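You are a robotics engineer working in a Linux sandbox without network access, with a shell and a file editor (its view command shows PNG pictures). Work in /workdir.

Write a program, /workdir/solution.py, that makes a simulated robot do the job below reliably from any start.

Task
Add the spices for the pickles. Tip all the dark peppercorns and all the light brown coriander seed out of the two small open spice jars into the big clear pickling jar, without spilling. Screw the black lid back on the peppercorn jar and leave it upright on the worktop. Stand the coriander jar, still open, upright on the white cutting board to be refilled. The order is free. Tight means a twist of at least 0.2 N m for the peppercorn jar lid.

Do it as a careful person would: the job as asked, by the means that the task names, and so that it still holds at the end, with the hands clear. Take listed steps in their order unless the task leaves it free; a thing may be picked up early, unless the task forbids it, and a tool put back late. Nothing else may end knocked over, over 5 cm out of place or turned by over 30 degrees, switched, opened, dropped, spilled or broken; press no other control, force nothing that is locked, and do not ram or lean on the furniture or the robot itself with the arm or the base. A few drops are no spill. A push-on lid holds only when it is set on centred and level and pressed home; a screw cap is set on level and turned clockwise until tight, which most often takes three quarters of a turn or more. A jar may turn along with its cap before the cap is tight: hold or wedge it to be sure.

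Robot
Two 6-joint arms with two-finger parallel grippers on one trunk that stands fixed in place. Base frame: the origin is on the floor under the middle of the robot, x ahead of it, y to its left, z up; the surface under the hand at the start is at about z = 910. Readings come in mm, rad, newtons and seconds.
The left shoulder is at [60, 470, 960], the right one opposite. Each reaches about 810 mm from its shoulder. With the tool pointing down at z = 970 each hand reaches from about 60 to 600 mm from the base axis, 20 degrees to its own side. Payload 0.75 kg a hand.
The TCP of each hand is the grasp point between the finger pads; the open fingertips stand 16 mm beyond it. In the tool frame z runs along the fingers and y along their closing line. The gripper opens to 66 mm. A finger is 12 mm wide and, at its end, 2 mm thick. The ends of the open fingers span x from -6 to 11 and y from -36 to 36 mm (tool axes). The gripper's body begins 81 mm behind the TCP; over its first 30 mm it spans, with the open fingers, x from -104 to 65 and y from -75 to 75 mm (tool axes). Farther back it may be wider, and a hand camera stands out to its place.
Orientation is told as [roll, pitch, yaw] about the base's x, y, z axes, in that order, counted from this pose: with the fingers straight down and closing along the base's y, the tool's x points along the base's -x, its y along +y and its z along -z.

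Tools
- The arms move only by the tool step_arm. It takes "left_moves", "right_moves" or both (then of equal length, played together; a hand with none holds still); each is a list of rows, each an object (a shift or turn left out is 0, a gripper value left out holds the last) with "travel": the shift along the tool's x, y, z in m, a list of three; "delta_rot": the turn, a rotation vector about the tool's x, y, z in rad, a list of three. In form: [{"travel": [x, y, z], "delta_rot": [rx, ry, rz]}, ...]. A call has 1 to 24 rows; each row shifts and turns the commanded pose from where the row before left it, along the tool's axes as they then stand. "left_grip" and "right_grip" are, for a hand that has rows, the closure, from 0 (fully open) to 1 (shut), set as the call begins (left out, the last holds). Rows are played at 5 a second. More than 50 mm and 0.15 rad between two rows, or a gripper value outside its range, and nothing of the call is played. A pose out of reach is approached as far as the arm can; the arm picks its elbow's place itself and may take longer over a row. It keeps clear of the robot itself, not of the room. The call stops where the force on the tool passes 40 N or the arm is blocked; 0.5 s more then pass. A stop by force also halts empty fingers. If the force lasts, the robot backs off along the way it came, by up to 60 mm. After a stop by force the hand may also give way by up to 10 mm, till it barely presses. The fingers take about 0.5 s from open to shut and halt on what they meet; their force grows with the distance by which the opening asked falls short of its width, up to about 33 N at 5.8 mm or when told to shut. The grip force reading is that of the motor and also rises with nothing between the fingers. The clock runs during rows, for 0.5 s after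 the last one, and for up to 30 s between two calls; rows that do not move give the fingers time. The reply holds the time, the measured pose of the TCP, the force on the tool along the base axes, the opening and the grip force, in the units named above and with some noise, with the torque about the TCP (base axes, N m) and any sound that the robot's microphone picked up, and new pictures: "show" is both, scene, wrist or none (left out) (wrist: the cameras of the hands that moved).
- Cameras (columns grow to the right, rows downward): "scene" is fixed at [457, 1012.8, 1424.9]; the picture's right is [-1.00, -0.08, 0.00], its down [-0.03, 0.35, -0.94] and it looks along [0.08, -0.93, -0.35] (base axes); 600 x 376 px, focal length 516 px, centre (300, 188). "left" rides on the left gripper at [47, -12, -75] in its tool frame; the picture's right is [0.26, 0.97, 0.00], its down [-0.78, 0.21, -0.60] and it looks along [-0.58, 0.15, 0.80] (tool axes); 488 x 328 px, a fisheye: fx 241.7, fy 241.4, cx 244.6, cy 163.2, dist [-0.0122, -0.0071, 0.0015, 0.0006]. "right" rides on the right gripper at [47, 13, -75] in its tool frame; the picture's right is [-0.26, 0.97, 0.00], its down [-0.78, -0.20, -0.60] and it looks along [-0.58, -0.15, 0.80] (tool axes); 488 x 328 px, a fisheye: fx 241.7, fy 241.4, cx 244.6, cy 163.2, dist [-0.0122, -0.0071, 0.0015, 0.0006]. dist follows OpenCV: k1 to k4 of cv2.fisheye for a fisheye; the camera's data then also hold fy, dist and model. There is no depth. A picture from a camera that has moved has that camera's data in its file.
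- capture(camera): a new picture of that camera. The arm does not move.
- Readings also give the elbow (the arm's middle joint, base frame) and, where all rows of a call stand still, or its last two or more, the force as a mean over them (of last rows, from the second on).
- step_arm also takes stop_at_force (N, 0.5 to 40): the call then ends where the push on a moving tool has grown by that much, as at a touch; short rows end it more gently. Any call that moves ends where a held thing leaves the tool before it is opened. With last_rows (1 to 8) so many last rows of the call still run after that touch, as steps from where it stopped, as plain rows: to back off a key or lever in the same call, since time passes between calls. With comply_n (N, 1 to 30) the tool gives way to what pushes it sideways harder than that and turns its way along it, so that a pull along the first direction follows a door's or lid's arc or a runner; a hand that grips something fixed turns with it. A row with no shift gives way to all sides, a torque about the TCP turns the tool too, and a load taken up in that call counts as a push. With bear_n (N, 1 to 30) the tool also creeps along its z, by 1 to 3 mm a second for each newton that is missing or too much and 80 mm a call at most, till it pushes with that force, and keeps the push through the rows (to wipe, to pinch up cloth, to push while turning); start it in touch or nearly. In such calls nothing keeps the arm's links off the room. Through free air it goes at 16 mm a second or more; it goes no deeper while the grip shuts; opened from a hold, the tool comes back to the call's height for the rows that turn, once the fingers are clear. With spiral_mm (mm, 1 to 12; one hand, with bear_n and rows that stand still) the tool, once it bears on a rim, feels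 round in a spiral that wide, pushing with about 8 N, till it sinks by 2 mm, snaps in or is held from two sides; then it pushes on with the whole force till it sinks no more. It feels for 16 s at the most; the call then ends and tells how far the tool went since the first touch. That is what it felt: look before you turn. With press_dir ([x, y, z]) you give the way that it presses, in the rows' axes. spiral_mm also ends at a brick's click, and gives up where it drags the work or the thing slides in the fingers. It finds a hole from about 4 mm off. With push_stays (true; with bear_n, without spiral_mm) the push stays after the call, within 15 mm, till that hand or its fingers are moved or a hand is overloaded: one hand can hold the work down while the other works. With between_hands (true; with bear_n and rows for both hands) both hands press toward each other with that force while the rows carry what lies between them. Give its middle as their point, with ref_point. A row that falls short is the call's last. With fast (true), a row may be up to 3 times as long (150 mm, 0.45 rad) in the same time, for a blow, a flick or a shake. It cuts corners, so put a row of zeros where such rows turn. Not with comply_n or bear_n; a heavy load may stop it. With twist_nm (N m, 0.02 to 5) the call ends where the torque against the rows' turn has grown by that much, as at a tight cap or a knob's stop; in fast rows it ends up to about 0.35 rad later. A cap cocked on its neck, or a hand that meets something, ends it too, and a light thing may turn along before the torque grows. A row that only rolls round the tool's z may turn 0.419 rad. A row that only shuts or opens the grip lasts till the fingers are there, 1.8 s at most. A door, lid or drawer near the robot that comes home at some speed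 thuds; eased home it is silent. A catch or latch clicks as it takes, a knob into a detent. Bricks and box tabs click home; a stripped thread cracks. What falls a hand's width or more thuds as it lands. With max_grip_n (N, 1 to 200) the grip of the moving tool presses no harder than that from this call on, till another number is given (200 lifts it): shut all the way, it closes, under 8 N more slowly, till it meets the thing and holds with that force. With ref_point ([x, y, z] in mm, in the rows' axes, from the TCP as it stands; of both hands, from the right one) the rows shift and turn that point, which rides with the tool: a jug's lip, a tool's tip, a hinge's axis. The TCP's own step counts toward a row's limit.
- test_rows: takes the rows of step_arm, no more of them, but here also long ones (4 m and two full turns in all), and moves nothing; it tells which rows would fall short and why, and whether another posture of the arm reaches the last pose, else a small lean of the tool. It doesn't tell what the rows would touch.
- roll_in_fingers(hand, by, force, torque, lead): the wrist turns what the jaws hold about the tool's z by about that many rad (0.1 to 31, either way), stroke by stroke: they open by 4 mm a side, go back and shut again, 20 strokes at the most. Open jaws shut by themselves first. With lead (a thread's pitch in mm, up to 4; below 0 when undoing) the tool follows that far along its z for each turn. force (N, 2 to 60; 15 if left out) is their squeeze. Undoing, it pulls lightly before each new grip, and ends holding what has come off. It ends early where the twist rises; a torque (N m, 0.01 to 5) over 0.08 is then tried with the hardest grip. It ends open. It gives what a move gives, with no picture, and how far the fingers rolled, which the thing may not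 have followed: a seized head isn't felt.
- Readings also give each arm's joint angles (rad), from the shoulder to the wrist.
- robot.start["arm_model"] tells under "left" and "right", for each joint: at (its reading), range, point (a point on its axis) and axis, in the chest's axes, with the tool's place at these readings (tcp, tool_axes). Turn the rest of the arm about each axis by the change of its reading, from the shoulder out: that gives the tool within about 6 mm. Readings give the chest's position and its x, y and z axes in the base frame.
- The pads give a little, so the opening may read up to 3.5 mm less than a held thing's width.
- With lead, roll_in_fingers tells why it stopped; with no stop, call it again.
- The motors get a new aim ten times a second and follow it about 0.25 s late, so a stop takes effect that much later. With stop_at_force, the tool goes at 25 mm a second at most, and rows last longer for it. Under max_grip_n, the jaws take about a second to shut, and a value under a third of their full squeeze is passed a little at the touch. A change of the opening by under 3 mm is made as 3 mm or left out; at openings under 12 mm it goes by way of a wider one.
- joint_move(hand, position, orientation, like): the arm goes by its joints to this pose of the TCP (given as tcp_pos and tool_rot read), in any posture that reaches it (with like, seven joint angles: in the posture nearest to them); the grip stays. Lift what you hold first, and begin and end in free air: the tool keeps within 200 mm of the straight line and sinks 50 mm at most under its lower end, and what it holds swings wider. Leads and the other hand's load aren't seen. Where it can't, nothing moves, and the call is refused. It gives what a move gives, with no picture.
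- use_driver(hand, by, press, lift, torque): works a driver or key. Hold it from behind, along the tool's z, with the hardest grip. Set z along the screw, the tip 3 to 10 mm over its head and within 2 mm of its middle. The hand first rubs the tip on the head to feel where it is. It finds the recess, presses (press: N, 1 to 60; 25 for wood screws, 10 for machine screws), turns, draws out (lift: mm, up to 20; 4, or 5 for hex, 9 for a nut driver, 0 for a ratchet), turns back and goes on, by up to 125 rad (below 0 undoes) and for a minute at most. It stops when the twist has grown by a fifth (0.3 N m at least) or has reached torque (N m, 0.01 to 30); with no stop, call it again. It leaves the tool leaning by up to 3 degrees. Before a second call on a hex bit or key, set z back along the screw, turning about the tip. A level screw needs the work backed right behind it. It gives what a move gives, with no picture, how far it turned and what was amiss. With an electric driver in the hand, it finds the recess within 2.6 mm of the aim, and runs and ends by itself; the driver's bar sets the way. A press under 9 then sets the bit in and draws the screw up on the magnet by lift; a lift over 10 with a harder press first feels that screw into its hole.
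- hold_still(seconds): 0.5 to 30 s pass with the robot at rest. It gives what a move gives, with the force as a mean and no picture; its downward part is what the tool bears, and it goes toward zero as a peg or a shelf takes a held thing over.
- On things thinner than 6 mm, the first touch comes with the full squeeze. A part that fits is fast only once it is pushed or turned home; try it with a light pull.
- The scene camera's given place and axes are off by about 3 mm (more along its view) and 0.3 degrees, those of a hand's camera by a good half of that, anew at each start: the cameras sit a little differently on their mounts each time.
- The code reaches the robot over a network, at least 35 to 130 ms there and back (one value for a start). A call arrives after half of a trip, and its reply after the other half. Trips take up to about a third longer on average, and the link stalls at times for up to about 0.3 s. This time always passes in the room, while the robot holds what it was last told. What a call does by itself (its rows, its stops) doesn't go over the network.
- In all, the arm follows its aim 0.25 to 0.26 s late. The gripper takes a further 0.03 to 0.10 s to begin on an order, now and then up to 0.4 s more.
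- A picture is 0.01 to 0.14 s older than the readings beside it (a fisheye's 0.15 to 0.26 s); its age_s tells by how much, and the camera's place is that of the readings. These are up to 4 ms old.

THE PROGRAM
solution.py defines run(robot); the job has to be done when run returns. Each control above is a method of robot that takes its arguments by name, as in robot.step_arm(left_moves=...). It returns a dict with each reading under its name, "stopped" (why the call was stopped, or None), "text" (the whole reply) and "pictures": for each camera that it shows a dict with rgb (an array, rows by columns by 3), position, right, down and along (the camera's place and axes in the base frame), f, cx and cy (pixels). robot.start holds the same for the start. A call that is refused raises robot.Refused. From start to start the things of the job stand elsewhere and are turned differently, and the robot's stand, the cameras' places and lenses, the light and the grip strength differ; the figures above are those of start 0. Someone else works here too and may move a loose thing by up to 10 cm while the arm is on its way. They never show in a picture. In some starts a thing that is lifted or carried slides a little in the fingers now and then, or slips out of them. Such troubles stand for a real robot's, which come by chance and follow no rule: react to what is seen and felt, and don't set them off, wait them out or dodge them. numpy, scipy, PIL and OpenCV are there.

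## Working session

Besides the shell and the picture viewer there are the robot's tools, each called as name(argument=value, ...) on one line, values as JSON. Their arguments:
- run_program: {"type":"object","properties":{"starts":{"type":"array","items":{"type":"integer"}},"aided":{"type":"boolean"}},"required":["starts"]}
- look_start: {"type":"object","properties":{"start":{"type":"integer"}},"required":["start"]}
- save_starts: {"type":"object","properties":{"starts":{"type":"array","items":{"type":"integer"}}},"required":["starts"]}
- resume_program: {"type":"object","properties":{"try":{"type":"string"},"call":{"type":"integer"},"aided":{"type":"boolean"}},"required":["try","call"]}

Start 0 reads:
t: 0.0
left_tcp_pos: [300.5, 469.9, 1158.4]
left_tool_rot: [0.002, 0.005, 0.001]
left_wrist_force: [-0.2, 0.1, -0.2]
left_ft_torque: [0.0, 0.01, -0.01]
left_gripper_width: 66.0
left_finger_force: 0.1
left_joint angles: [0.002, -0.337, 0.0, 1.583, -0.002, 1.901, 0.002]
left_elbow: [17.0, 470.0, 1263.1]
right_tcp_pos: [300.8, -470.3, 1158.5]
right_tool_rot: [0.003, 0.005, -0.005]
right_wrist_force: [-0.2, -0.1, 0.1]
right_ft_torque: [0.03, 0.08, -0.01]
right_gripper_width: 66.0
right_finger_force: 0.1
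right_joint angles: [-0.003, -0.335, 0.0, 1.583, 0.003, 1.899, 0.002]
right_elbow: [17.0, -469.9, 1263.0]
chest position: [-0.0, 0.0, 960.0]
chest axes: [[1.0, 0.0, 0.0], [0.0, 1.0, 0.0], [0.0, 0.0, 1.0]]
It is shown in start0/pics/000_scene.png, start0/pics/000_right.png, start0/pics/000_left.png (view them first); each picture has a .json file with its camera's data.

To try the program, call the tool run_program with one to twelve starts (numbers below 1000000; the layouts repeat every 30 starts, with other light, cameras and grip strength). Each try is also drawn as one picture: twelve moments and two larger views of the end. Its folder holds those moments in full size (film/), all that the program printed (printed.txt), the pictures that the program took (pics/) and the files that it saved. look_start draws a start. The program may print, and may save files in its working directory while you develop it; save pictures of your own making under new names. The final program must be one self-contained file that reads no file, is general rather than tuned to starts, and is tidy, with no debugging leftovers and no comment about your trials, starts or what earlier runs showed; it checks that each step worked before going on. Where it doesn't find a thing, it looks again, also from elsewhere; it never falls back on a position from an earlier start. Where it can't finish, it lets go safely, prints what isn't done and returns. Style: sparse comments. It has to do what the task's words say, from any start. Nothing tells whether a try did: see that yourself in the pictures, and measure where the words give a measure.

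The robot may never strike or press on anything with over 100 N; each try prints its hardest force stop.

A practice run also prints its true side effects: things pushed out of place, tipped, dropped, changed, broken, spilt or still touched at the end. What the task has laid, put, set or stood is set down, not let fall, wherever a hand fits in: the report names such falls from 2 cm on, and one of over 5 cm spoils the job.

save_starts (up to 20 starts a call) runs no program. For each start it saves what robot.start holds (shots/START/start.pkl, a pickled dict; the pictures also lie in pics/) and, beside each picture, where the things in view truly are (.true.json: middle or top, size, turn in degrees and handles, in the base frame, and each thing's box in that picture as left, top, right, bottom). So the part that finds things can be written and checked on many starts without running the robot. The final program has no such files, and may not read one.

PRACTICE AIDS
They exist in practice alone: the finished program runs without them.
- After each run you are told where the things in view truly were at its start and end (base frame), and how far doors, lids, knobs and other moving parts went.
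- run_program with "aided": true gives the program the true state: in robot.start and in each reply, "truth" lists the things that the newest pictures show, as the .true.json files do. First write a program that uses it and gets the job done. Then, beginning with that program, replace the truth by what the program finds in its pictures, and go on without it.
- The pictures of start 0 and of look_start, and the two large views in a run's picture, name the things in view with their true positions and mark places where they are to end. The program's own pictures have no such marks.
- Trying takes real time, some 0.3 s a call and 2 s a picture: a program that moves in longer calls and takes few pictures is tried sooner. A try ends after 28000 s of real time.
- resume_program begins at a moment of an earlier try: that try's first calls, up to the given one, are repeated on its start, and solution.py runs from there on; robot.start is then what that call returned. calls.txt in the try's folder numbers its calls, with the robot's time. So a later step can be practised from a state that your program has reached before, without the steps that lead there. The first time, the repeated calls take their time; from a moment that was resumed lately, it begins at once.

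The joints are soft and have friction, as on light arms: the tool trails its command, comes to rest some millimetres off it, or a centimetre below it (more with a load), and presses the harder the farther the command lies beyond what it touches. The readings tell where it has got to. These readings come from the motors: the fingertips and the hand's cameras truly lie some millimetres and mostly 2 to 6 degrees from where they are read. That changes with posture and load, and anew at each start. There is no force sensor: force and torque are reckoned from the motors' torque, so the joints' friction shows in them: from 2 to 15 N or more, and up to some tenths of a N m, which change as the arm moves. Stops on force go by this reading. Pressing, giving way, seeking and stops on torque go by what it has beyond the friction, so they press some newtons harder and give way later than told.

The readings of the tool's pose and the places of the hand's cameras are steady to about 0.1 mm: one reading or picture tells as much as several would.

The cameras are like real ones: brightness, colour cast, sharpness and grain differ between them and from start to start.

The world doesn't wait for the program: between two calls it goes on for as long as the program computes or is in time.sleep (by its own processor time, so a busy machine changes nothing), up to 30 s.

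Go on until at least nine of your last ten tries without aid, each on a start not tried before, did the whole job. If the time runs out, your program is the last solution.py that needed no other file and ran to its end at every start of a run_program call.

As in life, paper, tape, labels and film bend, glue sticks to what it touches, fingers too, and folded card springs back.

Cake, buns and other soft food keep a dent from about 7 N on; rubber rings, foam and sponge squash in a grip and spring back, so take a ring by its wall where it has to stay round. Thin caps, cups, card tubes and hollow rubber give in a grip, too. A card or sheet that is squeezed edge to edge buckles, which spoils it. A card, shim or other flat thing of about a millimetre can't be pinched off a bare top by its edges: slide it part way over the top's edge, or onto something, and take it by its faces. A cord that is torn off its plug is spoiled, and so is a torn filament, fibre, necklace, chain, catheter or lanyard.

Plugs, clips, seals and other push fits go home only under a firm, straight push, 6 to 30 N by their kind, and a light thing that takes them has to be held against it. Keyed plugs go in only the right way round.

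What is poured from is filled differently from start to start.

```bash
cd /workdir; ls -laR . | head -50; cat start0/pics/*.json; nproc; free -g; python3 -c "import cv2, scipy, numpy; print(cv2.__version__, scipy.__version__, numpy.__version__)"; pip list 2>/dev/null
```

```text
.:
total 16
drwxr-xr-x  4 agent agent 4096 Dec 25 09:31 .
drwxr-xr-x 22 root  root  4096 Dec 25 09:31 ..
drwxr-xr-x  2 agent agent 4096 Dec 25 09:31 pics
drwxr-xr-x  3 agent agent 4096 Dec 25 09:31 start0

./pics:
total 8
drwxr-xr-x 2 agent agent 4096 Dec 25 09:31 .
drwxr-xr-x 4 agent agent 4096 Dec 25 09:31 ..

./start0:
total 12
drwxr-xr-x 3 agent agent 4096 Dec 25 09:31 .
drwxr-xr-x 4 agent agent 4096 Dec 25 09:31 ..
drwxr-xr-x 2 agent agent 4096 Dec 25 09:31 pics

./start0/pics:
total 904
drwxr-xr-x 2 agent agent   4096 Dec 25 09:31 .
drwxr-xr-x 3 agent agent   4096 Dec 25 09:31 ..
-rw-r--r-- 1 agent agent    273 Jan  1  1970 000_left.json
-rw-r--r-- 1 agent agent 278175 Jan  1  1970 000_left.png
-rw-r--r-- 1 agent agent    274 Jan  1  1970 000_right.json
-rw-r--r-- 1 agent agent 251049 Jan  1  1970 000_right.png
-rw-r--r-- 1 agent agent    196 Jan  1  1970 000_scene.json
-rw-r--r-- 1 agent agent 371936 Jan  1  1970 000_scene.png
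{"position": [253.6, 456.5, 1234.9], "right": [-0.2558, 0.9667, 0.0032], "down": [0.7788, 0.2041, 0.5932], "along": [0.5727, 0.1543, -0.8051], "f": 241.7, "cx": 244.6, "cy": 163.2, "fy": 241.4, "dist": [-0.0122, -0.0071, 0.0015, 0.0006], "model": "fisheye", "age_s": 0.241}{"position": [253.4, -457.8, 1234.2], "right": [0.2616, 0.9652, 0.0022], "down": [0.7772, -0.212, 0.5924], "along": [0.5722, -0.1533, -0.8056], "f": 241.7, "cx": 244.6, "cy": 163.2, "fy": 241.4, "dist": [-0.0122, -0.0071, 0.0015, 0.0006], "model": "fisheye", "age_s": 0.212}{"position": [457.0, 1012.8, 1424.9], "right": [-0.9967, -0.0818, 0.0], "down": [-0.0286, 0.3489, -0.9367], "along": [0.0766, -0.9336, -0.35], "f": 516.5, "cx": 300.0, "cy": 188.0, "age_s": 0.099}2
               total        used        free      shared  buff/cache   available
Mem:               3           0           3           0           0           3
Swap:              0           0           0
4.12.0 1.16.1 2.3.5
```

View /workdir/start0/pics/000_scene.png

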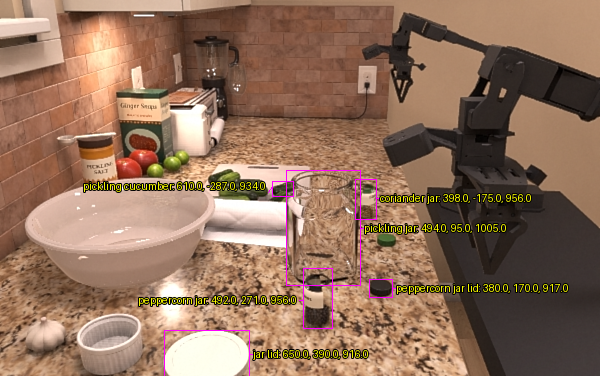

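View /workdir/start0/pics/000_right.png

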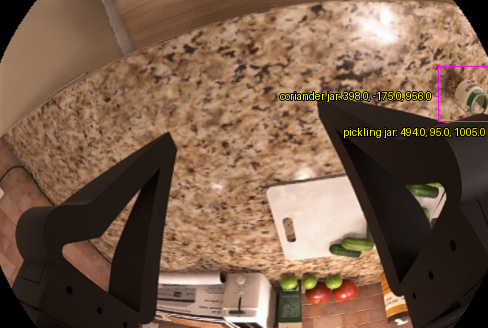

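View /workdir/start0/pics/000_left.png

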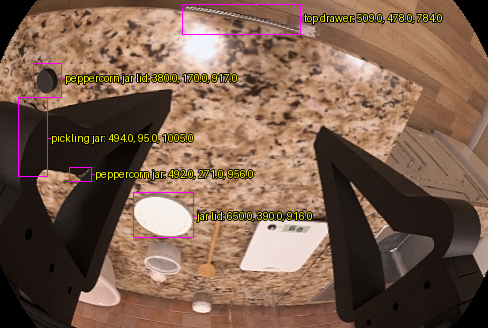

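save_starts(starts=[0,1,2,3,4,5,6,7,8,9,10,11,12,13,14,15,16,17,18,19])

```text
shots/0: start.pkl, pics/000_scene.true.json, pics/000_right.true.json, pics/000_left.true.json
shots/1: start.pkl, pics/000_scene.true.json, pics/000_right.true.json, pics/000_left.true.json
shots/2: start.pkl, pics/000_scene.true.json, pics/000_right.true.json, pics/000_left.true.json
shots/3: start.pkl, pics/000_scene.true.json, pics/000_right.true.json, pics/000_left.true.json
shots/4: start.pkl, pics/000_scene.true.json, pics/000_right.true.json, pics/000_left.true.json
shots/5: start.pkl, pics/000_scene.true.json, pics/000_right.true.json, pics/000_left.true.json
shots/6: start.pkl, pics/000_scene.true.json, pics/000_right.true.json, pics/000_left.true.json
shots/7: start.pkl, pics/000_scene.true.json, pics/000_right.true.json, pics/000_left.true.json
shots/8: start.pkl, pics/000_scene.true.json, pics/000_right.true.json, pics/000_left.true.json
shots/9: start.pkl, pics/000_scene.true.json, pics/000_right.true.json, pics/000_left.true.json
shots/10: start.pkl, pics/000_scene.true.json, pics/000_right.true.json, pics/000_left.true.json
shots/11: start.pkl, pics/000_scene.true.json, pics/000_right.true.json, pics/000_left.true.json
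shots/12: start.pkl, pics/000_scene.true.json, pics/000_right.true.json, pics/000_left.true.json
shots/13: start.pkl, pics/000_scene.true.json, pics/000_right.true.json, pics/000_left.true.json
shots/14: start.pkl, pics/000_scene.true.json, pics/000_right.true.json, pics/000_left.true.json
shots/15: start.pkl, pics/000_scene.true.json, pics/000_right.true.json, pics/000_left.true.json
shots/16: start.pkl, pics/000_scene.true.json, pics/000_right.true.json, pics/000_left.true.json
shots/17: start.pkl, pics/000_scene.true.json, pics/000_right.true.json, pics/000_left.true.json
shots/18: start.pkl, pics/000_scene.true.json, pics/000_right.true.json, pics/000_left.true.json
shots/19: start.pkl, pics/000_scene.true.json, pics/000_right.true.json, pics/000_left.true.json
```

```bash
cd /workdir; ls shots/0/pics; python3 -c "
import pickle, json, numpy as np
s=pickle.load(open('shots/0/start.pkl','rb'))
for k,v in s.items():
    if k=='pictures':
        for c,p in v.items():
            print(c,{kk:(vv if kk!='rgb' else vv.shape) for kk,vv in p.items()})
    else: print(k,':',v)
"; cat shots/0/pics/000_scene.true.json; echo; cat shots/0/pics/000_left.true.json; echo; cat shots/0/pics/000_right.true.json
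```

```text
000_left.json
000_left.png
000_left.true.json
000_right.json
000_right.png
000_right.true.json
000_scene.json
000_scene.png
000_scene.true.json
stopped : None
text : t: 0.0
left_tcp_pos: [300.5, 469.9, 1158.4]
left_tool_rot: [0.002, 0.005, 0.001]
left_wrist_force: [-0.2, 0.1, -0.2]
left_ft_torque: [0.0, 0.01, -0.01]
left_gripper_width: 66.0
left_finger_force: 0.1
left_joint angles: [0.002, -0.337, 0.0, 1.583, -0.002, 1.901, 0.002]
left_elbow: [17.0, 470.0, 1263.1]
right_tcp_pos: [300.8, -470.3, 1158.5]
right_tool_rot: [0.003, 0.005, -0.005]
right_wrist_force: [-0.2, -0.1, 0.1]
right_ft_torque: [0.03, 0.08, -0.01]
right_gripper_width: 66.0
right_finger_force: 0.1
right_joint angles: [-0.003, -0.335, 0.0, 1.583, 0.003, 1.899, 0.002]
right_elbow: [17.0, -469.9, 1263.0]
chest position: [-0.0, 0.0, 960.0]
chest axes: [[1.0, 0.0, 0.0], [0.0, 1.0, 0.0], [0.0, 0.0, 1.0]]
t : 0.0
left_tcp_pos : [300.5, 469.9, 1158.4]
left_tool_rot : [0.002, 0.005, 0.001]
left_wrist_force : [-0.2, 0.1, -0.2]
left_ft_torque : [0.0, 0.01, -0.01]
left_gripper_width : 66.0
left_finger_force : 0.1
left_joint angles : [0.002, -0.337, 0.0, 1.583, -0.002, 1.901, 0.002]
left_elbow : [17.0, 470.0, 1263.1]
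right_tcp_pos : [300.8, -470.3, 1158.5]
right_tool_rot : [0.003, 0.005, -0.005]
right_wrist_force : [-0.2, -0.1, 0.1]
right_ft_torque : [0.03, 0.08, -0.01]
right_gripper_width : 66.0
right_finger_force : 0.1
right_joint angles : [-0.003, -0.335, 0.0, 1.583, 0.003, 1.899, 0.002]
right_elbow : [17.0, -469.9, 1263.0]
chest position : [-0.0, 0.0, 960.0]
chest axes : [[1.0, 0.0, 0.0], [0.0, 1.0, 0.0], [0.0, 0.0, 1.0]]
scene {'position': array([ 457. , 1012.8, 1424.9]), 'right': array([-0.9967, -0.0818,  0.    ]), 'down': array([-0.0286,  0.3489, -0.9367]), 'along': array([ 0.0766, -0.9336, -0.35  ]), 'f': 516.5, 'cx': 300.0, 'cy': 188.0, 'age_s': 0.099, 'rgb': (376, 600, 3)}
right {'position': array([ 253.4, -457.8, 1234.2]), 'right': array([0.2616, 0.9652, 0.0022]), 'down': array([ 0.7772, -0.212 ,  0.5924]), 'along': array([ 0.5722, -0.1533, -0.8056]), 'f': 241.7, 'cx': 244.6, 'cy': 163.2, 'fy': 241.4, 'dist': array([-0.0122, -0.0071,  0.0015,  0.0006]), 'model': 'fisheye', 'age_s': 0.212, 'rgb': (328, 488, 3)}
left {'position': array([ 253.6,  456.5, 1234.9]), 'right': array([-0.2558,  0.9667,  0.0032]), 'down': array([0.7788, 0.2041, 0.5932]), 'along': array([ 0.5727,  0.1543, -0.8051]), 'f': 241.7, 'cx': 244.6, 'cy': 163.2, 'fy': 241.4, 'dist': array([-0.0122, -0.0071,  0.0015,  0.0006]), 'model': 'fisheye', 'age_s': 0.241, 'rgb': (328, 488, 3)}
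arm_model : {'left': {'at': [0.00209, -0.3365, 0.0, 1.58371, -0.00157, 1.90049, 0.00192], 'range': [[-3.05433, 3.05433], [-1.81514, 1.22173], [0.0, 0.0], [0.03491, 3.10669], [-3.05433, 3.05433], [-1.8326, 2.19911], [-3.05433, 3.05433]], 'point': [[60.0, 470.0, -48.1], [60.0, 470.0, 0.0], [60.0, 470.0, 0.0], [17.1, 470.1, 302.8], [206.7, 469.7, 366.4], [301.6, 469.5, 398.2], [300.9, 469.7, 293.5]], 'axis': [[0.0, 0.0, -1.0], [0.0021, 1.0, 0.0], [0.0, 0.0, 0.0], [0.0021, 1.0, 0.0], [-0.9481, 0.002, -0.318], [0.0016, 1.0, 0.0015], [0.0062, -0.0016, 1.0]], 'slides': [False, False, False, False, False, False, False], 'tcp': [300.4, 469.8, 198.5], 'tool_axes': [[-1.0, -0.0011, 0.0054], [-0.0011, 1.0, 0.0016], [-0.0054, 0.0016, -1.0]]}, 'right': {'at': [-0.00314, -0.33598, 0.0, 1.58336, 0.00332, 1.89944, 0.00157], 'range': [[-3.05433, 3.05433], [-1.81514, 1.22173], [0.0, 0.0], [0.03491, 3.10669], [-3.05433, 3.05433], [-1.8326, 2.19911], [-3.05433, 3.05433]], 'point': [[60.0, -470.0, -48.0], [60.0, -470.0, 0.0], [60.0, -470.0, 0.0], [17.3, -469.9, 302.9], [206.9, -470.5, 366.4], [301.8, -470.8, 398.2], [301.2, -470.4, 293.5]], 'axis': [[0.0, 0.0, 1.0], [0.0032, 1.0, 0.0], [0.0, 0.0, 0.0], [0.0032, 1.0, 0.0], [0.9481, -0.003, 0.3178], [0.0021, 1.0, 0.0031], [-0.0053, 0.0031, -1.0]], 'slides': [False, False, False, False, False, False, False], 'tcp': [300.8, -470.2, 198.5], 'tool_axes': [[-1.0, 0.0046, 0.0045], [0.0046, 1.0, 0.003], [-0.0045, 0.0031, -1.0]]}}
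{"time_s": 0.0, "things": [{"name": "peppercorn jar", "centre": [492.0, 271.0, 956.0], "size": [48.0, 48.0, 93.0], "yaw": 98.0, "tilt": 0, "foot_top_z": [910.0, 1003.0], "box": [303, 268, 332, 328]}, {"name": "pickling jar", "centre": [494.0, 95.0, 1005.0], "size": [125.0, 125.0, 190.0], "yaw": -160.0, "tilt": 0, "foot_top_z": [910.0, 1100.0], "box": [286, 170, 360, 285]}, {"name": "coriander jar", "centre": [398.0, -175.0, 956.0], "size": [48.0, 48.0, 93.0], "yaw": -99.0, "tilt": 0, "foot_top_z": [910.0, 1003.0], "box": [355, 179, 376, 219]}, {"name": "peppercorn jar lid", "centre": [380.0, 170.0, 917.0], "size": [40.0, 40.0, 15.0], "yaw": -90.0, "tilt": 0, "foot_top_z": [910.0, 925.0], "box": [369, 279, 392, 297]}, {"name": "pickling cucumber", "centre": [610.0, -287.0, 934.0], "size": [80.0, 32.0, 30.0], "yaw": -132.0, "tilt": 7, "foot_top_z": [917.0, 952.0], "box": [272, 181, 293, 196]}, {"name": "top drawer", "centre": [509.0, 478.0, 784.0], "handles": [[264.0, 478.0, 802.0]], "moves": "slides", "axis": [-1.0, 0.0, 0.0], "now": 0.0, "shut_open": [0.0, 475.0]}, {"name": "jar lid", "centre": [650.0, 390.0, 916.0], "size": [125.0, 125.0, 12.0], "yaw": -90.0, "tilt": 0, "foot_top_z": [910.0, 922.0], "box": [164, 330, 249, 376]}]}
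{"time_s": 0.0, "things": [{"name": "peppercorn jar", "centre": [492.0, 271.0, 956.0], "size": [48.0, 48.0, 93.0], "yaw": 98.0, "tilt": 0, "foot_top_z": [910.0, 1003.0], "box": [69, 167, 91, 181]}, {"name": "pickling jar", "centre": [494.0, 95.0, 1005.0], "size": [125.0, 125.0, 190.0], "yaw": -160.0, "tilt": 0, "foot_top_z": [910.0, 1100.0], "box": [18, 97, 47, 176]}, {"name": "coriander jar", "centre": [398.0, -175.0, 956.0], "size": [48.0, 48.0, 93.0], "yaw": -99.0, "tilt": 0, "foot_top_z": [910.0, 1003.0]}, {"name": "peppercorn jar lid", "centre": [380.0, 170.0, 917.0], "size": [40.0, 40.0, 15.0], "yaw": -90.0, "tilt": 0, "foot_top_z": [910.0, 925.0], "box": [33, 63, 61, 97]}, {"name": "pickling cucumber", "centre": [610.0, -287.0, 934.0], "size": [80.0, 32.0, 30.0], "yaw": -132.0, "tilt": 7, "foot_top_z": [917.0, 952.0]}, {"name": "top drawer", "centre": [509.0, 478.0, 784.0], "handles": [[264.0, 478.0, 802.0]], "moves": "slides", "axis": [-1.0, 0.0, 0.0], "now": 0.0, "shut_open": [0.0, 475.0], "box": [182, 4, 300, 34]}, {"name": "jar lid", "centre": [650.0, 390.0, 916.0], "size": [125.0, 125.0, 12.0], "yaw": -90.0, "tilt": 0, "foot_top_z": [910.0, 922.0], "box": [133, 192, 193, 237]}]}
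{"time_s": 0.0, "things": [{"name": "peppercorn jar", "centre": [492.0, 271.0, 956.0], "size": [48.0, 48.0, 93.0], "yaw": 98.0, "tilt": 0, "foot_top_z": [910.0, 1003.0]}, {"name": "pickling jar", "centre": [494.0, 95.0, 1005.0], "size": [125.0, 125.0, 190.0], "yaw": -160.0, "tilt": 0, "foot_top_z": [910.0, 1100.0], "box": [503, 108, 512, 139]}, {"name": "coriander jar", "centre": [398.0, -175.0, 956.0], "size": [48.0, 48.0, 93.0], "yaw": -99.0, "tilt": 0, "foot_top_z": [910.0, 1003.0], "box": [438, 66, 494, 121]}, {"name": "peppercorn jar lid", "centre": [380.0, 170.0, 917.0], "size": [40.0, 40.0, 15.0], "yaw": -90.0, "tilt": 0, "foot_top_z": [910.0, 925.0]}, {"name": "pickling cucumber", "centre": [610.0, -287.0, 934.0], "size": [80.0, 32.0, 30.0], "yaw": -132.0, "tilt": 7, "foot_top_z": [917.0, 952.0]}, {"name": "top drawer", "centre": [509.0, 478.0, 784.0], "handles": [[264.0, 478.0, 802.0]], "moves": "slides", "axis": [-1.0, 0.0, 0.0], "now": 0.0, "shut_open": [0.0, 475.0]}, {"name": "jar lid", "centre": [650.0, 390.0, 916.0], "size": [125.0, 125.0, 12.0], "yaw": -90.0, "tilt": 0, "foot_top_z": [910.0, 922.0]}]}
```

save_starts(starts=[20,21,22,23,24,25,26,27,28,29,30,31,32,33,34,35,36,37,38,39])

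```text
shots/20: start.pkl, pics/000_scene.true.json, pics/000_right.true.json, pics/000_left.true.json
shots/21: start.pkl, pics/000_scene.true.json, pics/000_right.true.json, pics/000_left.true.json
shots/22: start.pkl, pics/000_scene.true.json, pics/000_right.true.json, pics/000_left.true.json
shots/23: start.pkl, pics/000_scene.true.json, pics/000_right.true.json, pics/000_left.true.json
shots/24: start.pkl, pics/000_scene.true.json, pics/000_right.true.json, pics/000_left.true.json
shots/25: start.pkl, pics/000_scene.true.json, pics/000_right.true.json, pics/000_left.true.json
shots/26: start.pkl, pics/000_scene.true.json, pics/000_right.true.json, pics/000_left.true.json
shots/27: start.pkl, pics/000_scene.true.json, pics/000_right.true.json, pics/000_left.true.json
shots/28: start.pkl, pics/000_scene.true.json, pics/000_right.true.json, pics/000_left.true.json
shots/29: start.pkl, pics/000_scene.true.json, pics/000_right.true.json, pics/000_left.true.json
shots/30: start.pkl, pics/000_scene.true.json, pics/000_right.true.json, pics/000_left.true.json
shots/31: start.pkl, pics/000_scene.true.json, pics/000_right.true.json, pics/000_left.true.json
shots/32: start.pkl, pics/000_scene.true.json, pics/000_right.true.json, pics/000_left.true.json
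shots/33: start.pkl, pics/000_scene.true.json, pics/000_right.true.json, pics/000_left.true.json
shots/34: start.pkl, pics/000_scene.true.json, pics/000_right.true.json, pics/000_left.true.json
shots/35: start.pkl, pics/000_scene.true.json, pics/000_right.true.json, pics/000_left.true.json
shots/36: start.pkl, pics/000_scene.true.json, pics/000_right.true.json, pics/000_left.true.json
shots/37: start.pkl, pics/000_scene.true.json, pics/000_right.true.json, pics/000_left.true.json
shots/38: start.pkl, pics/000_scene.true.json, pics/000_right.true.json, pics/000_left.true.json
shots/39: start.pkl, pics/000_scene.true.json, pics/000_right.true.json, pics/000_left.true.json
```

```bash
cd /workdir; cat > tab.py <<'E'
import pickle, json, numpy as np,glob,os
for s in sorted(int(d) for d in os.listdir('shots')):
    st=pickle.load(open(f'shots/{s}/start.pkl','rb'))
    T={}
    for c in ['scene','left','right']:
        for t in json.load(open(f'shots/{s}/pics/000_{c}.true.json'))['things']:
            T.setdefault(t['name'],t)
    def f(n):
        t=T.get(n)
        if not t: return '-'
        return '%s%s'%([int(x) for x in t['centre']],[int(x) for x in t['size'][1:]])
    print(s,'P',f('peppercorn jar'),'J',f('pickling jar'),'C',f('coriander jar'),'L',f('peppercorn jar lid'), [n for n in T if n not in('peppercorn jar','pickling jar','coriander jar','peppercorn jar lid','top drawer','jar lid','pickling cucumber')], st['pictures']['scene']['position'].astype(int), np.array(st['left_tcp_pos']).astype(int))
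E
python3 tab.py
```

```text
0 P [492, 271, 956][48, 93] J [494, 95, 1005][125, 190] C [398, -175, 956][48, 93] L [380, 170, 917][40, 15] [] [ 457 1012 1424] [ 300  469 1158]
1 P [438, 269, 956][48, 93] J [408, 15, 1005][125, 190] C [374, -153, 956][48, 93] L [330, 120, 917][40, 15] ['cutting board', 'kitchen scale tare button'] [ 909  837 1543] [ 300  470 1157]
2 P [428, 315, 956][48, 93] J [504, 76, 1005][125, 190] C [366, -132, 956][48, 93] L [380, 170, 917][40, 15] ['cutting board'] [ 831 1305 1531] [ 300  470 1157]
3 P [410, 227, 956][48, 93] J [472, 14, 1005][125, 190] C [465, -210, 956][48, 93] L [380, 120, 917][40, 15] ['cutting board'] [ 936  880 1495] [ 300  469 1158]
4 P [490, 182, 956][48, 93] J [516, 13, 1005][125, 190] C [437, -204, 956][48, 93] L [430, 170, 917][40, 15] ['cutting board'] [ 277  988 1402] [ 300  470 1157]
5 P [500, 226, 956][48, 93] J [519, 62, 1005][125, 190] C [487, -173, 956][48, 93] L [430, 220, 917][40, 15] ['cutting board'] [1057  814 1468] [ 300  469 1158]
6 P [445, 140, 956][48, 93] J [550, -64, 1005][125, 190] C [540, -268, 956][48, 93] L - ['cutting board', 'coriander jar lid'] [1026  857 1480] [ 300  470 1158]
7 P [464, 227, 956][48, 93] J [468, 33, 1005][125, 190] C [441, -121, 956][48, 93] L [380, 170, 917][40, 15] ['cutting board'] [1094 1189 1555] [ 300  470 1157]
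8 P [435, 218, 956][48, 93] J [420, 54, 1005][125, 190] C [377, -95, 956][48, 93] L [330, 220, 917][40, 15] ['kitchen scale tare button'] [1034  763 1450] [ 300  470 1157]
9 P [430, 229, 956][48, 93] J [409, 40, 1005][125, 190] C [427, -159, 956][48, 93] L [330, 170, 917][40, 15] ['kitchen scale tare button', 'cutting board'] [ 852  934 1356] [ 300  470 1158]
10 P [547, 301, 956][48, 93] J [558, 56, 1005][125, 190] C [452, -210, 956][48, 93] L [430, 120, 917][40, 15] ['cutting board'] [1133  781 1517] [ 300  469 1158]
11 P [399, 165, 956][48, 93] J [417, -16, 1005][125, 190] C [402, -236, 956][48, 93] L [330, 120, 917][40, 15] ['cutting board', 'kitchen scale tare button'] [ 829  911 1453] [ 300  470 1157]
12 P [402, 313, 956][48, 93] J [489, 76, 1005][125, 190] C [437, -161, 956][48, 93] L [380, 170, 917][40, 15] ['cutting board'] [ 981  836 1534] [ 300  470 1157]
13 P [465, 179, 956][48, 93] J [454, 17, 1005][125, 190] C [350, -199, 956][48, 93] L [330, 120, 917][40, 15] ['cutting board', 'kitchen scale tare button'] [ 503 1034 1311] [ 300  470 1158]
14 P [387, 239, 956][48, 93] J [489, 118, 1005][125, 190] C [476, -170, 956][48, 93] L [380, 170, 917][40, 15] ['cutting board'] [  697 -1025  1336] [ 300  469 1158]
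15 P [391, 227, 956][48, 93] J [448, -10, 1005][125, 190] C [387, -139, 956][48, 93] L [330, 120, 917][40, 15] ['cutting board', 'kitchen scale tare button'] [  342 -1061  1385] [ 300  470 1157]
16 P [426, 324, 956][48, 93] J [463, 87, 1005][125, 190] C [391, -109, 956][48, 93] L [380, 220, 917][40, 15] ['cutting board'] [  16 -895 1307] [ 300  469 1158]
17 P [385, 232, 956][48, 93] J [460, 0, 1005][125, 190] C [407, -206, 956][48, 93] L [380, 170, 917][40, 15] ['cutting board'] [  337 -1024  1393] [ 300  470 1158]
18 P [532, 250, 956][48, 93] J [530, 38, 1005][125, 190] C [429, -213, 956][48, 93] L [430, 120, 917][40, 15] ['cutting board'] [ 639  969 1527] [ 300  470 1158]
19 P [432, 358, 956][48, 93] J [466, 102, 1005][125, 190] C [372, -87, 956][48, 93] L [380, 220, 917][40, 15] [] [ 339  973 1429] [ 300  470 1158]
20 P [456, 150, 956][48, 93] J [417, -51, 1005][125, 190] C [454, -298, 956][48, 93] L [330, 120, 917][40, 15] ['cutting board', 'kitchen scale tare button'] [1096 1142 1594] [ 300  470 1158]
21 P [456, 298, 956][48, 93] J [410, -21, 1005][125, 190] C [298, -269, 956][48, 93] L [330, 120, 917][40, 15] ['cutting board', 'kitchen scale tare button'] [  540 -1050  1494] [ 300  470 1158]
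22 P [326, 235, 956][48, 93] J [428, 49, 1005][125, 190] C [377, -149, 956][48, 93] L [330, 120, 917][40, 15] ['cutting board', 'kitchen scale tare button'] [ 974  824 1507] [ 300  470 1158]
23 P [377, 297, 956][48, 93] J [500, 172, 1005][125, 190] C [517, 58, 956][48, 93] L [380, 220, 917][40, 15] ['cutting board'] [ 572 -968 1462] [ 300  470 1157]
24 P [396, 214, 956][48, 93] J [459, 18, 1005][125, 190] C [386, -124, 956][48, 93] L [330, 120, 917][40, 15] ['cutting board', 'kitchen scale tare button'] [-265 1080 1633] [ 300  469 1158]
25 P [434, 288, 956][48, 93] J [505, 40, 1005][125, 190] C [415, -228, 956][48, 93] L [380, 120, 917][40, 15] ['cutting board'] [  310 -1057  1381] [ 300  469 1158]
26 P [316, 126, 956][48, 93] J [451, -8, 1005][125, 190] C [378, -310, 956][48, 93] L - ['cutting board', 'kitchen scale tare button', 'coriander jar lid', 'kitchen scale'] [ 879  853 1558] [ 300  470 1158]
27 P [482, 268, 956][48, 93] J [509, -50, 1005][125, 190] C [559, -202, 956][48, 93] L [430, 120, 917][40, 15] ['cutting board'] [1059  820 1533] [ 300  470 1157]
28 P [414, 299, 956][48, 93] J [502, 119, 1005][125, 190] C [488, -35, 956][48, 93] L [380, 220, 917][40, 15] ['cutting board'] [  530 -1001  1322] [ 300  470 1158]
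29 P [393, 258, 956][48, 93] J [464, -2, 1005][125, 190] C [396, -229, 956][48, 93] L [330, 120, 917][40, 15] ['cutting board', 'kitchen scale tare button'] [1088  736 1518] [ 300  470 1157]
30 P [492, 271, 956][48, 93] J [494, 95, 1005][125, 190] C [398, -175, 956][48, 93] L [380, 170, 917][40, 15] [] [ 492 1039 1323] [ 300  469 1158]
31 P [438, 269, 956][48, 93] J [408, 15, 1005][125, 190] C [374, -153, 956][48, 93] L [330, 120, 917][40, 15] ['cutting board', 'kitchen scale tare button'] [  633 -1073  1308] [ 300  470 1157]
32 P [428, 315, 956][48, 93] J [504, 76, 1005][125, 190] C [366, -132, 956][48, 93] L [380, 170, 917][40, 15] ['cutting board'] [  150 -1016  1263] [ 300  470 1157]
33 P [410, 227, 956][48, 93] J [472, 14, 1005][125, 190] C [465, -210, 956][48, 93] L [380, 120, 917][40, 15] ['cutting board'] [1079  803 1477] [ 300  470 1158]
34 P [490, 182, 956][48, 93] J [516, 13, 1005][125, 190] C [437, -204, 956][48, 93] L [430, 170, 917][40, 15] ['cutting board'] [ 498  975 1528] [ 300  470 1157]
35 P [500, 226, 956][48, 93] J [519, 62, 1005][125, 190] C [487, -173, 956][48, 93] L [430, 220, 917][40, 15] ['cutting board'] [1135 1200 1432] [ 300  469 1158]
36 P [445, 140, 956][48, 93] J [550, -64, 1005][125, 190] C [540, -268, 956][48, 93] L - ['cutting board', 'coriander jar lid'] [1118  810 1465] [ 300  470 1158]
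37 P [464, 227, 956][48, 93] J [468, 33, 1005][125, 190] C [441, -121, 956][48, 93] L [380, 170, 917][40, 15] ['cutting board'] [  11 -880 1415] [ 300  470 1157]
38 P [435, 218, 956][48, 93] J [420, 54, 1005][125, 190] C [377, -95, 956][48, 93] L [330, 220, 917][40, 15] ['kitchen scale tare button'] [  46 1618 1692] [ 300  470 1158]
39 P [430, 229, 956][48, 93] J [409, 40, 1005][125, 190] C [427, -159, 956][48, 93] L [330, 170, 917][40, 15] ['kitchen scale tare button', 'cutting board'] [ 707  944 1468] [ 300  470 1157]
```

```bash
cd /workdir; cat > mont.py <<'E'
import pickle, cv2, numpy as np, sys
def mont(starts,cam,out,cols=3,sc=1):
    ims=[]
    for s in starts:
        st=pickle.load(open(f'shots/{s}/start.pkl','rb'))
        im=cv2.cvtColor(st['pictures'][cam]['rgb'],cv2.COLOR_RGB2BGR).copy()
        cv2.putText(im,str(s),(5,20),0,0.7,(0,255,255),2)
        ims.append(im)
    while len(ims)%cols: ims.append(ims[0]*0)
    cv2.imwrite(out,np.vstack([np.hstack(ims[i:i+cols]) for i in range(0,len(ims),cols)]))
mont(range(0,12),'scene','pics/m0.png')
mont(range(12,24),'scene','pics/m1.png')
mont(range(24,36),'scene','pics/m2.png')
mont(range(0,12),'left','pics/m3.png')
mont(range(0,12),'right','pics/m4.png')
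E
python3 mont.py; cat shots/6/pics/000_scene.true.json; echo; cat shots/26/pics/000_scene.true.json
```

```text
{"time_s": 0.0, "things": [{"name": "peppercorn jar", "centre": [445.0, 140.0, 956.0], "size": [48.0, 48.0, 93.0], "yaw": -60.0, "tilt": 0, "foot_top_z": [910.0, 1003.0], "box": [329, 248, 353, 296]}, {"name": "pickling jar", "centre": [550.0, -64.0, 1005.0], "size": [125.0, 125.0, 190.0], "yaw": -169.0, "tilt": 0, "foot_top_z": [910.0, 1100.0], "box": [217, 182, 284, 281]}, {"name": "coriander jar", "centre": [540.0, -268.0, 956.0], "size": [48.0, 48.0, 93.0], "yaw": -39.0, "tilt": 0, "foot_top_z": [910.0, 1003.0], "box": [209, 200, 225, 237]}, {"name": "cutting board", "top": [749.0, -460.0, 920.0], "size": [340.0, 260.0], "yaw": -90.0}, {"name": "coriander jar lid", "centre": [405.0, -180.0, 917.0], "size": [40.0, 40.0, 15.0], "yaw": -90.0, "tilt": 0, "foot_top_z": [910.0, 925.0]}, {"name": "pickling cucumber", "centre": [636.0, -339.0, 935.0], "size": [84.0, 32.0, 30.0], "yaw": -112.0, "tilt": 7, "foot_top_z": [918.0, 952.0], "box": [169, 216, 182, 228]}, {"name": "pickling cucumber", "centre": [660.0, -437.0, 934.0], "size": [80.0, 32.0, 30.0], "yaw": -132.0, "tilt": 7, "foot_top_z": [917.0, 952.0], "box": [145, 207, 164, 224]}, {"name": "pickling cucumber", "centre": [667.0, -355.0, 934.0], "size": [91.0, 29.0, 28.0], "yaw": -113.0, "tilt": 7, "foot_top_z": [917.0, 950.0], "box": [156, 217, 168, 231]}]}
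{"time_s": 0.0, "things": [{"name": "peppercorn jar", "centre": [316.0, 126.0, 956.0], "size": [48.0, 48.0, 93.0], "yaw": 77.0, "tilt": 0, "foot_top_z": [910.0, 1003.0], "box": [351, 254, 376, 302]}, {"name": "pickling jar", "centre": [451.0, -8.0, 1005.0], "size": [125.0, 125.0, 190.0], "yaw": 97.0, "tilt": 0, "foot_top_z": [910.0, 1100.0], "box": [239, 193, 311, 301]}, {"name": "coriander jar", "centre": [378.0, -310.0, 956.0], "size": [48.0, 48.0, 93.0], "yaw": -160.0, "tilt": 0, "foot_top_z": [910.0, 1003.0], "box": [239, 187, 256, 221]}, {"name": "cutting board", "top": [649.0, -460.0, 920.0], "size": [340.0, 260.0], "yaw": -90.0}, {"name": "pickling cucumber", "centre": [560.0, -437.0, 934.0], "size": [80.0, 32.0, 30.0], "yaw": -132.0, "tilt": 7, "foot_top_z": [917.0, 952.0], "box": [159, 199, 178, 218]}, {"name": "pickling cucumber", "centre": [536.0, -339.0, 935.0], "size": [84.0, 32.0, 30.0], "yaw": -112.0, "tilt": 7, "foot_top_z": [918.0, 952.0], "box": [183, 211, 196, 226]}, {"name": "kitchen scale tare button", "centre": [574.0, 465.0, 929.0], "handles": [[574.0, 465.0, 931.0]], "moves": "slides", "axis": [0.0, 0.0, -1.0], "now": -0.0, "shut_open": [0.0, 2.0]}, {"name": "pickling cucumber", "centre": [567.0, -355.0, 934.0], "size": [91.0, 29.0, 28.0], "yaw": -113.0, "tilt": 7, "foot_top_z": [917.0, 950.0], "box": [169, 211, 182, 229]}, {"name": "coriander jar lid", "centre": [305.0, -180.0, 917.0], "size": [40.0, 40.0, 15.0], "yaw": -90.0, "tilt": 0, "foot_top_z": [910.0, 925.0]}, {"name": "cutting board", "centre": [649.0, -479.0, 915.0], "size": [400.0, 290.0, 10.0], "yaw": -89.0, "tilt": 0, "foot_top_z": [910.0, 920.0], "box": [67, 181, 201, 264]}, {"name": "pickling cucumber", "centre": [661.0, -461.0, 935.0], "size": [88.0, 31.0, 30.0], "yaw": -174.0, "tilt":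 7, "foot_top_z": [917.0, 952.0], "box": [112, 206, 146, 217]}, {"name": "pickling cucumber", "centre": [659.0, -413.0, 936.0], "size": [121.0, 33.0, 32.0], "yaw": 173.0, "tilt": 7, "foot_top_z": [917.0, 954.0], "box": [110, 211, 158, 225]}, {"name": "kitchen scale", "centre": [660.0, 520.0, 919.0], "size": [170.0, 220.0, 18.0], "yaw": -90.0, "tilt": 0, "foot_top_z": [910.0, 928.0]}, {"name": "pickling cucumber", "centre": [673.0, -375.0, 936.0], "size": [113.0, 36.0, 33.0], "yaw": 166.0, "tilt": 7, "foot_top_z": [917.0, 955.0], "box": [109, 219, 156, 235]}, {"name": "jar lid", "centre": [600.0, 240.0, 916.0], "size": [125.0, 125.0, 12.0], "yaw": -90.0, "tilt": 0, "foot_top_z": [910.0, 922.0], "box": [228, 350, 302, 376]}]}
```

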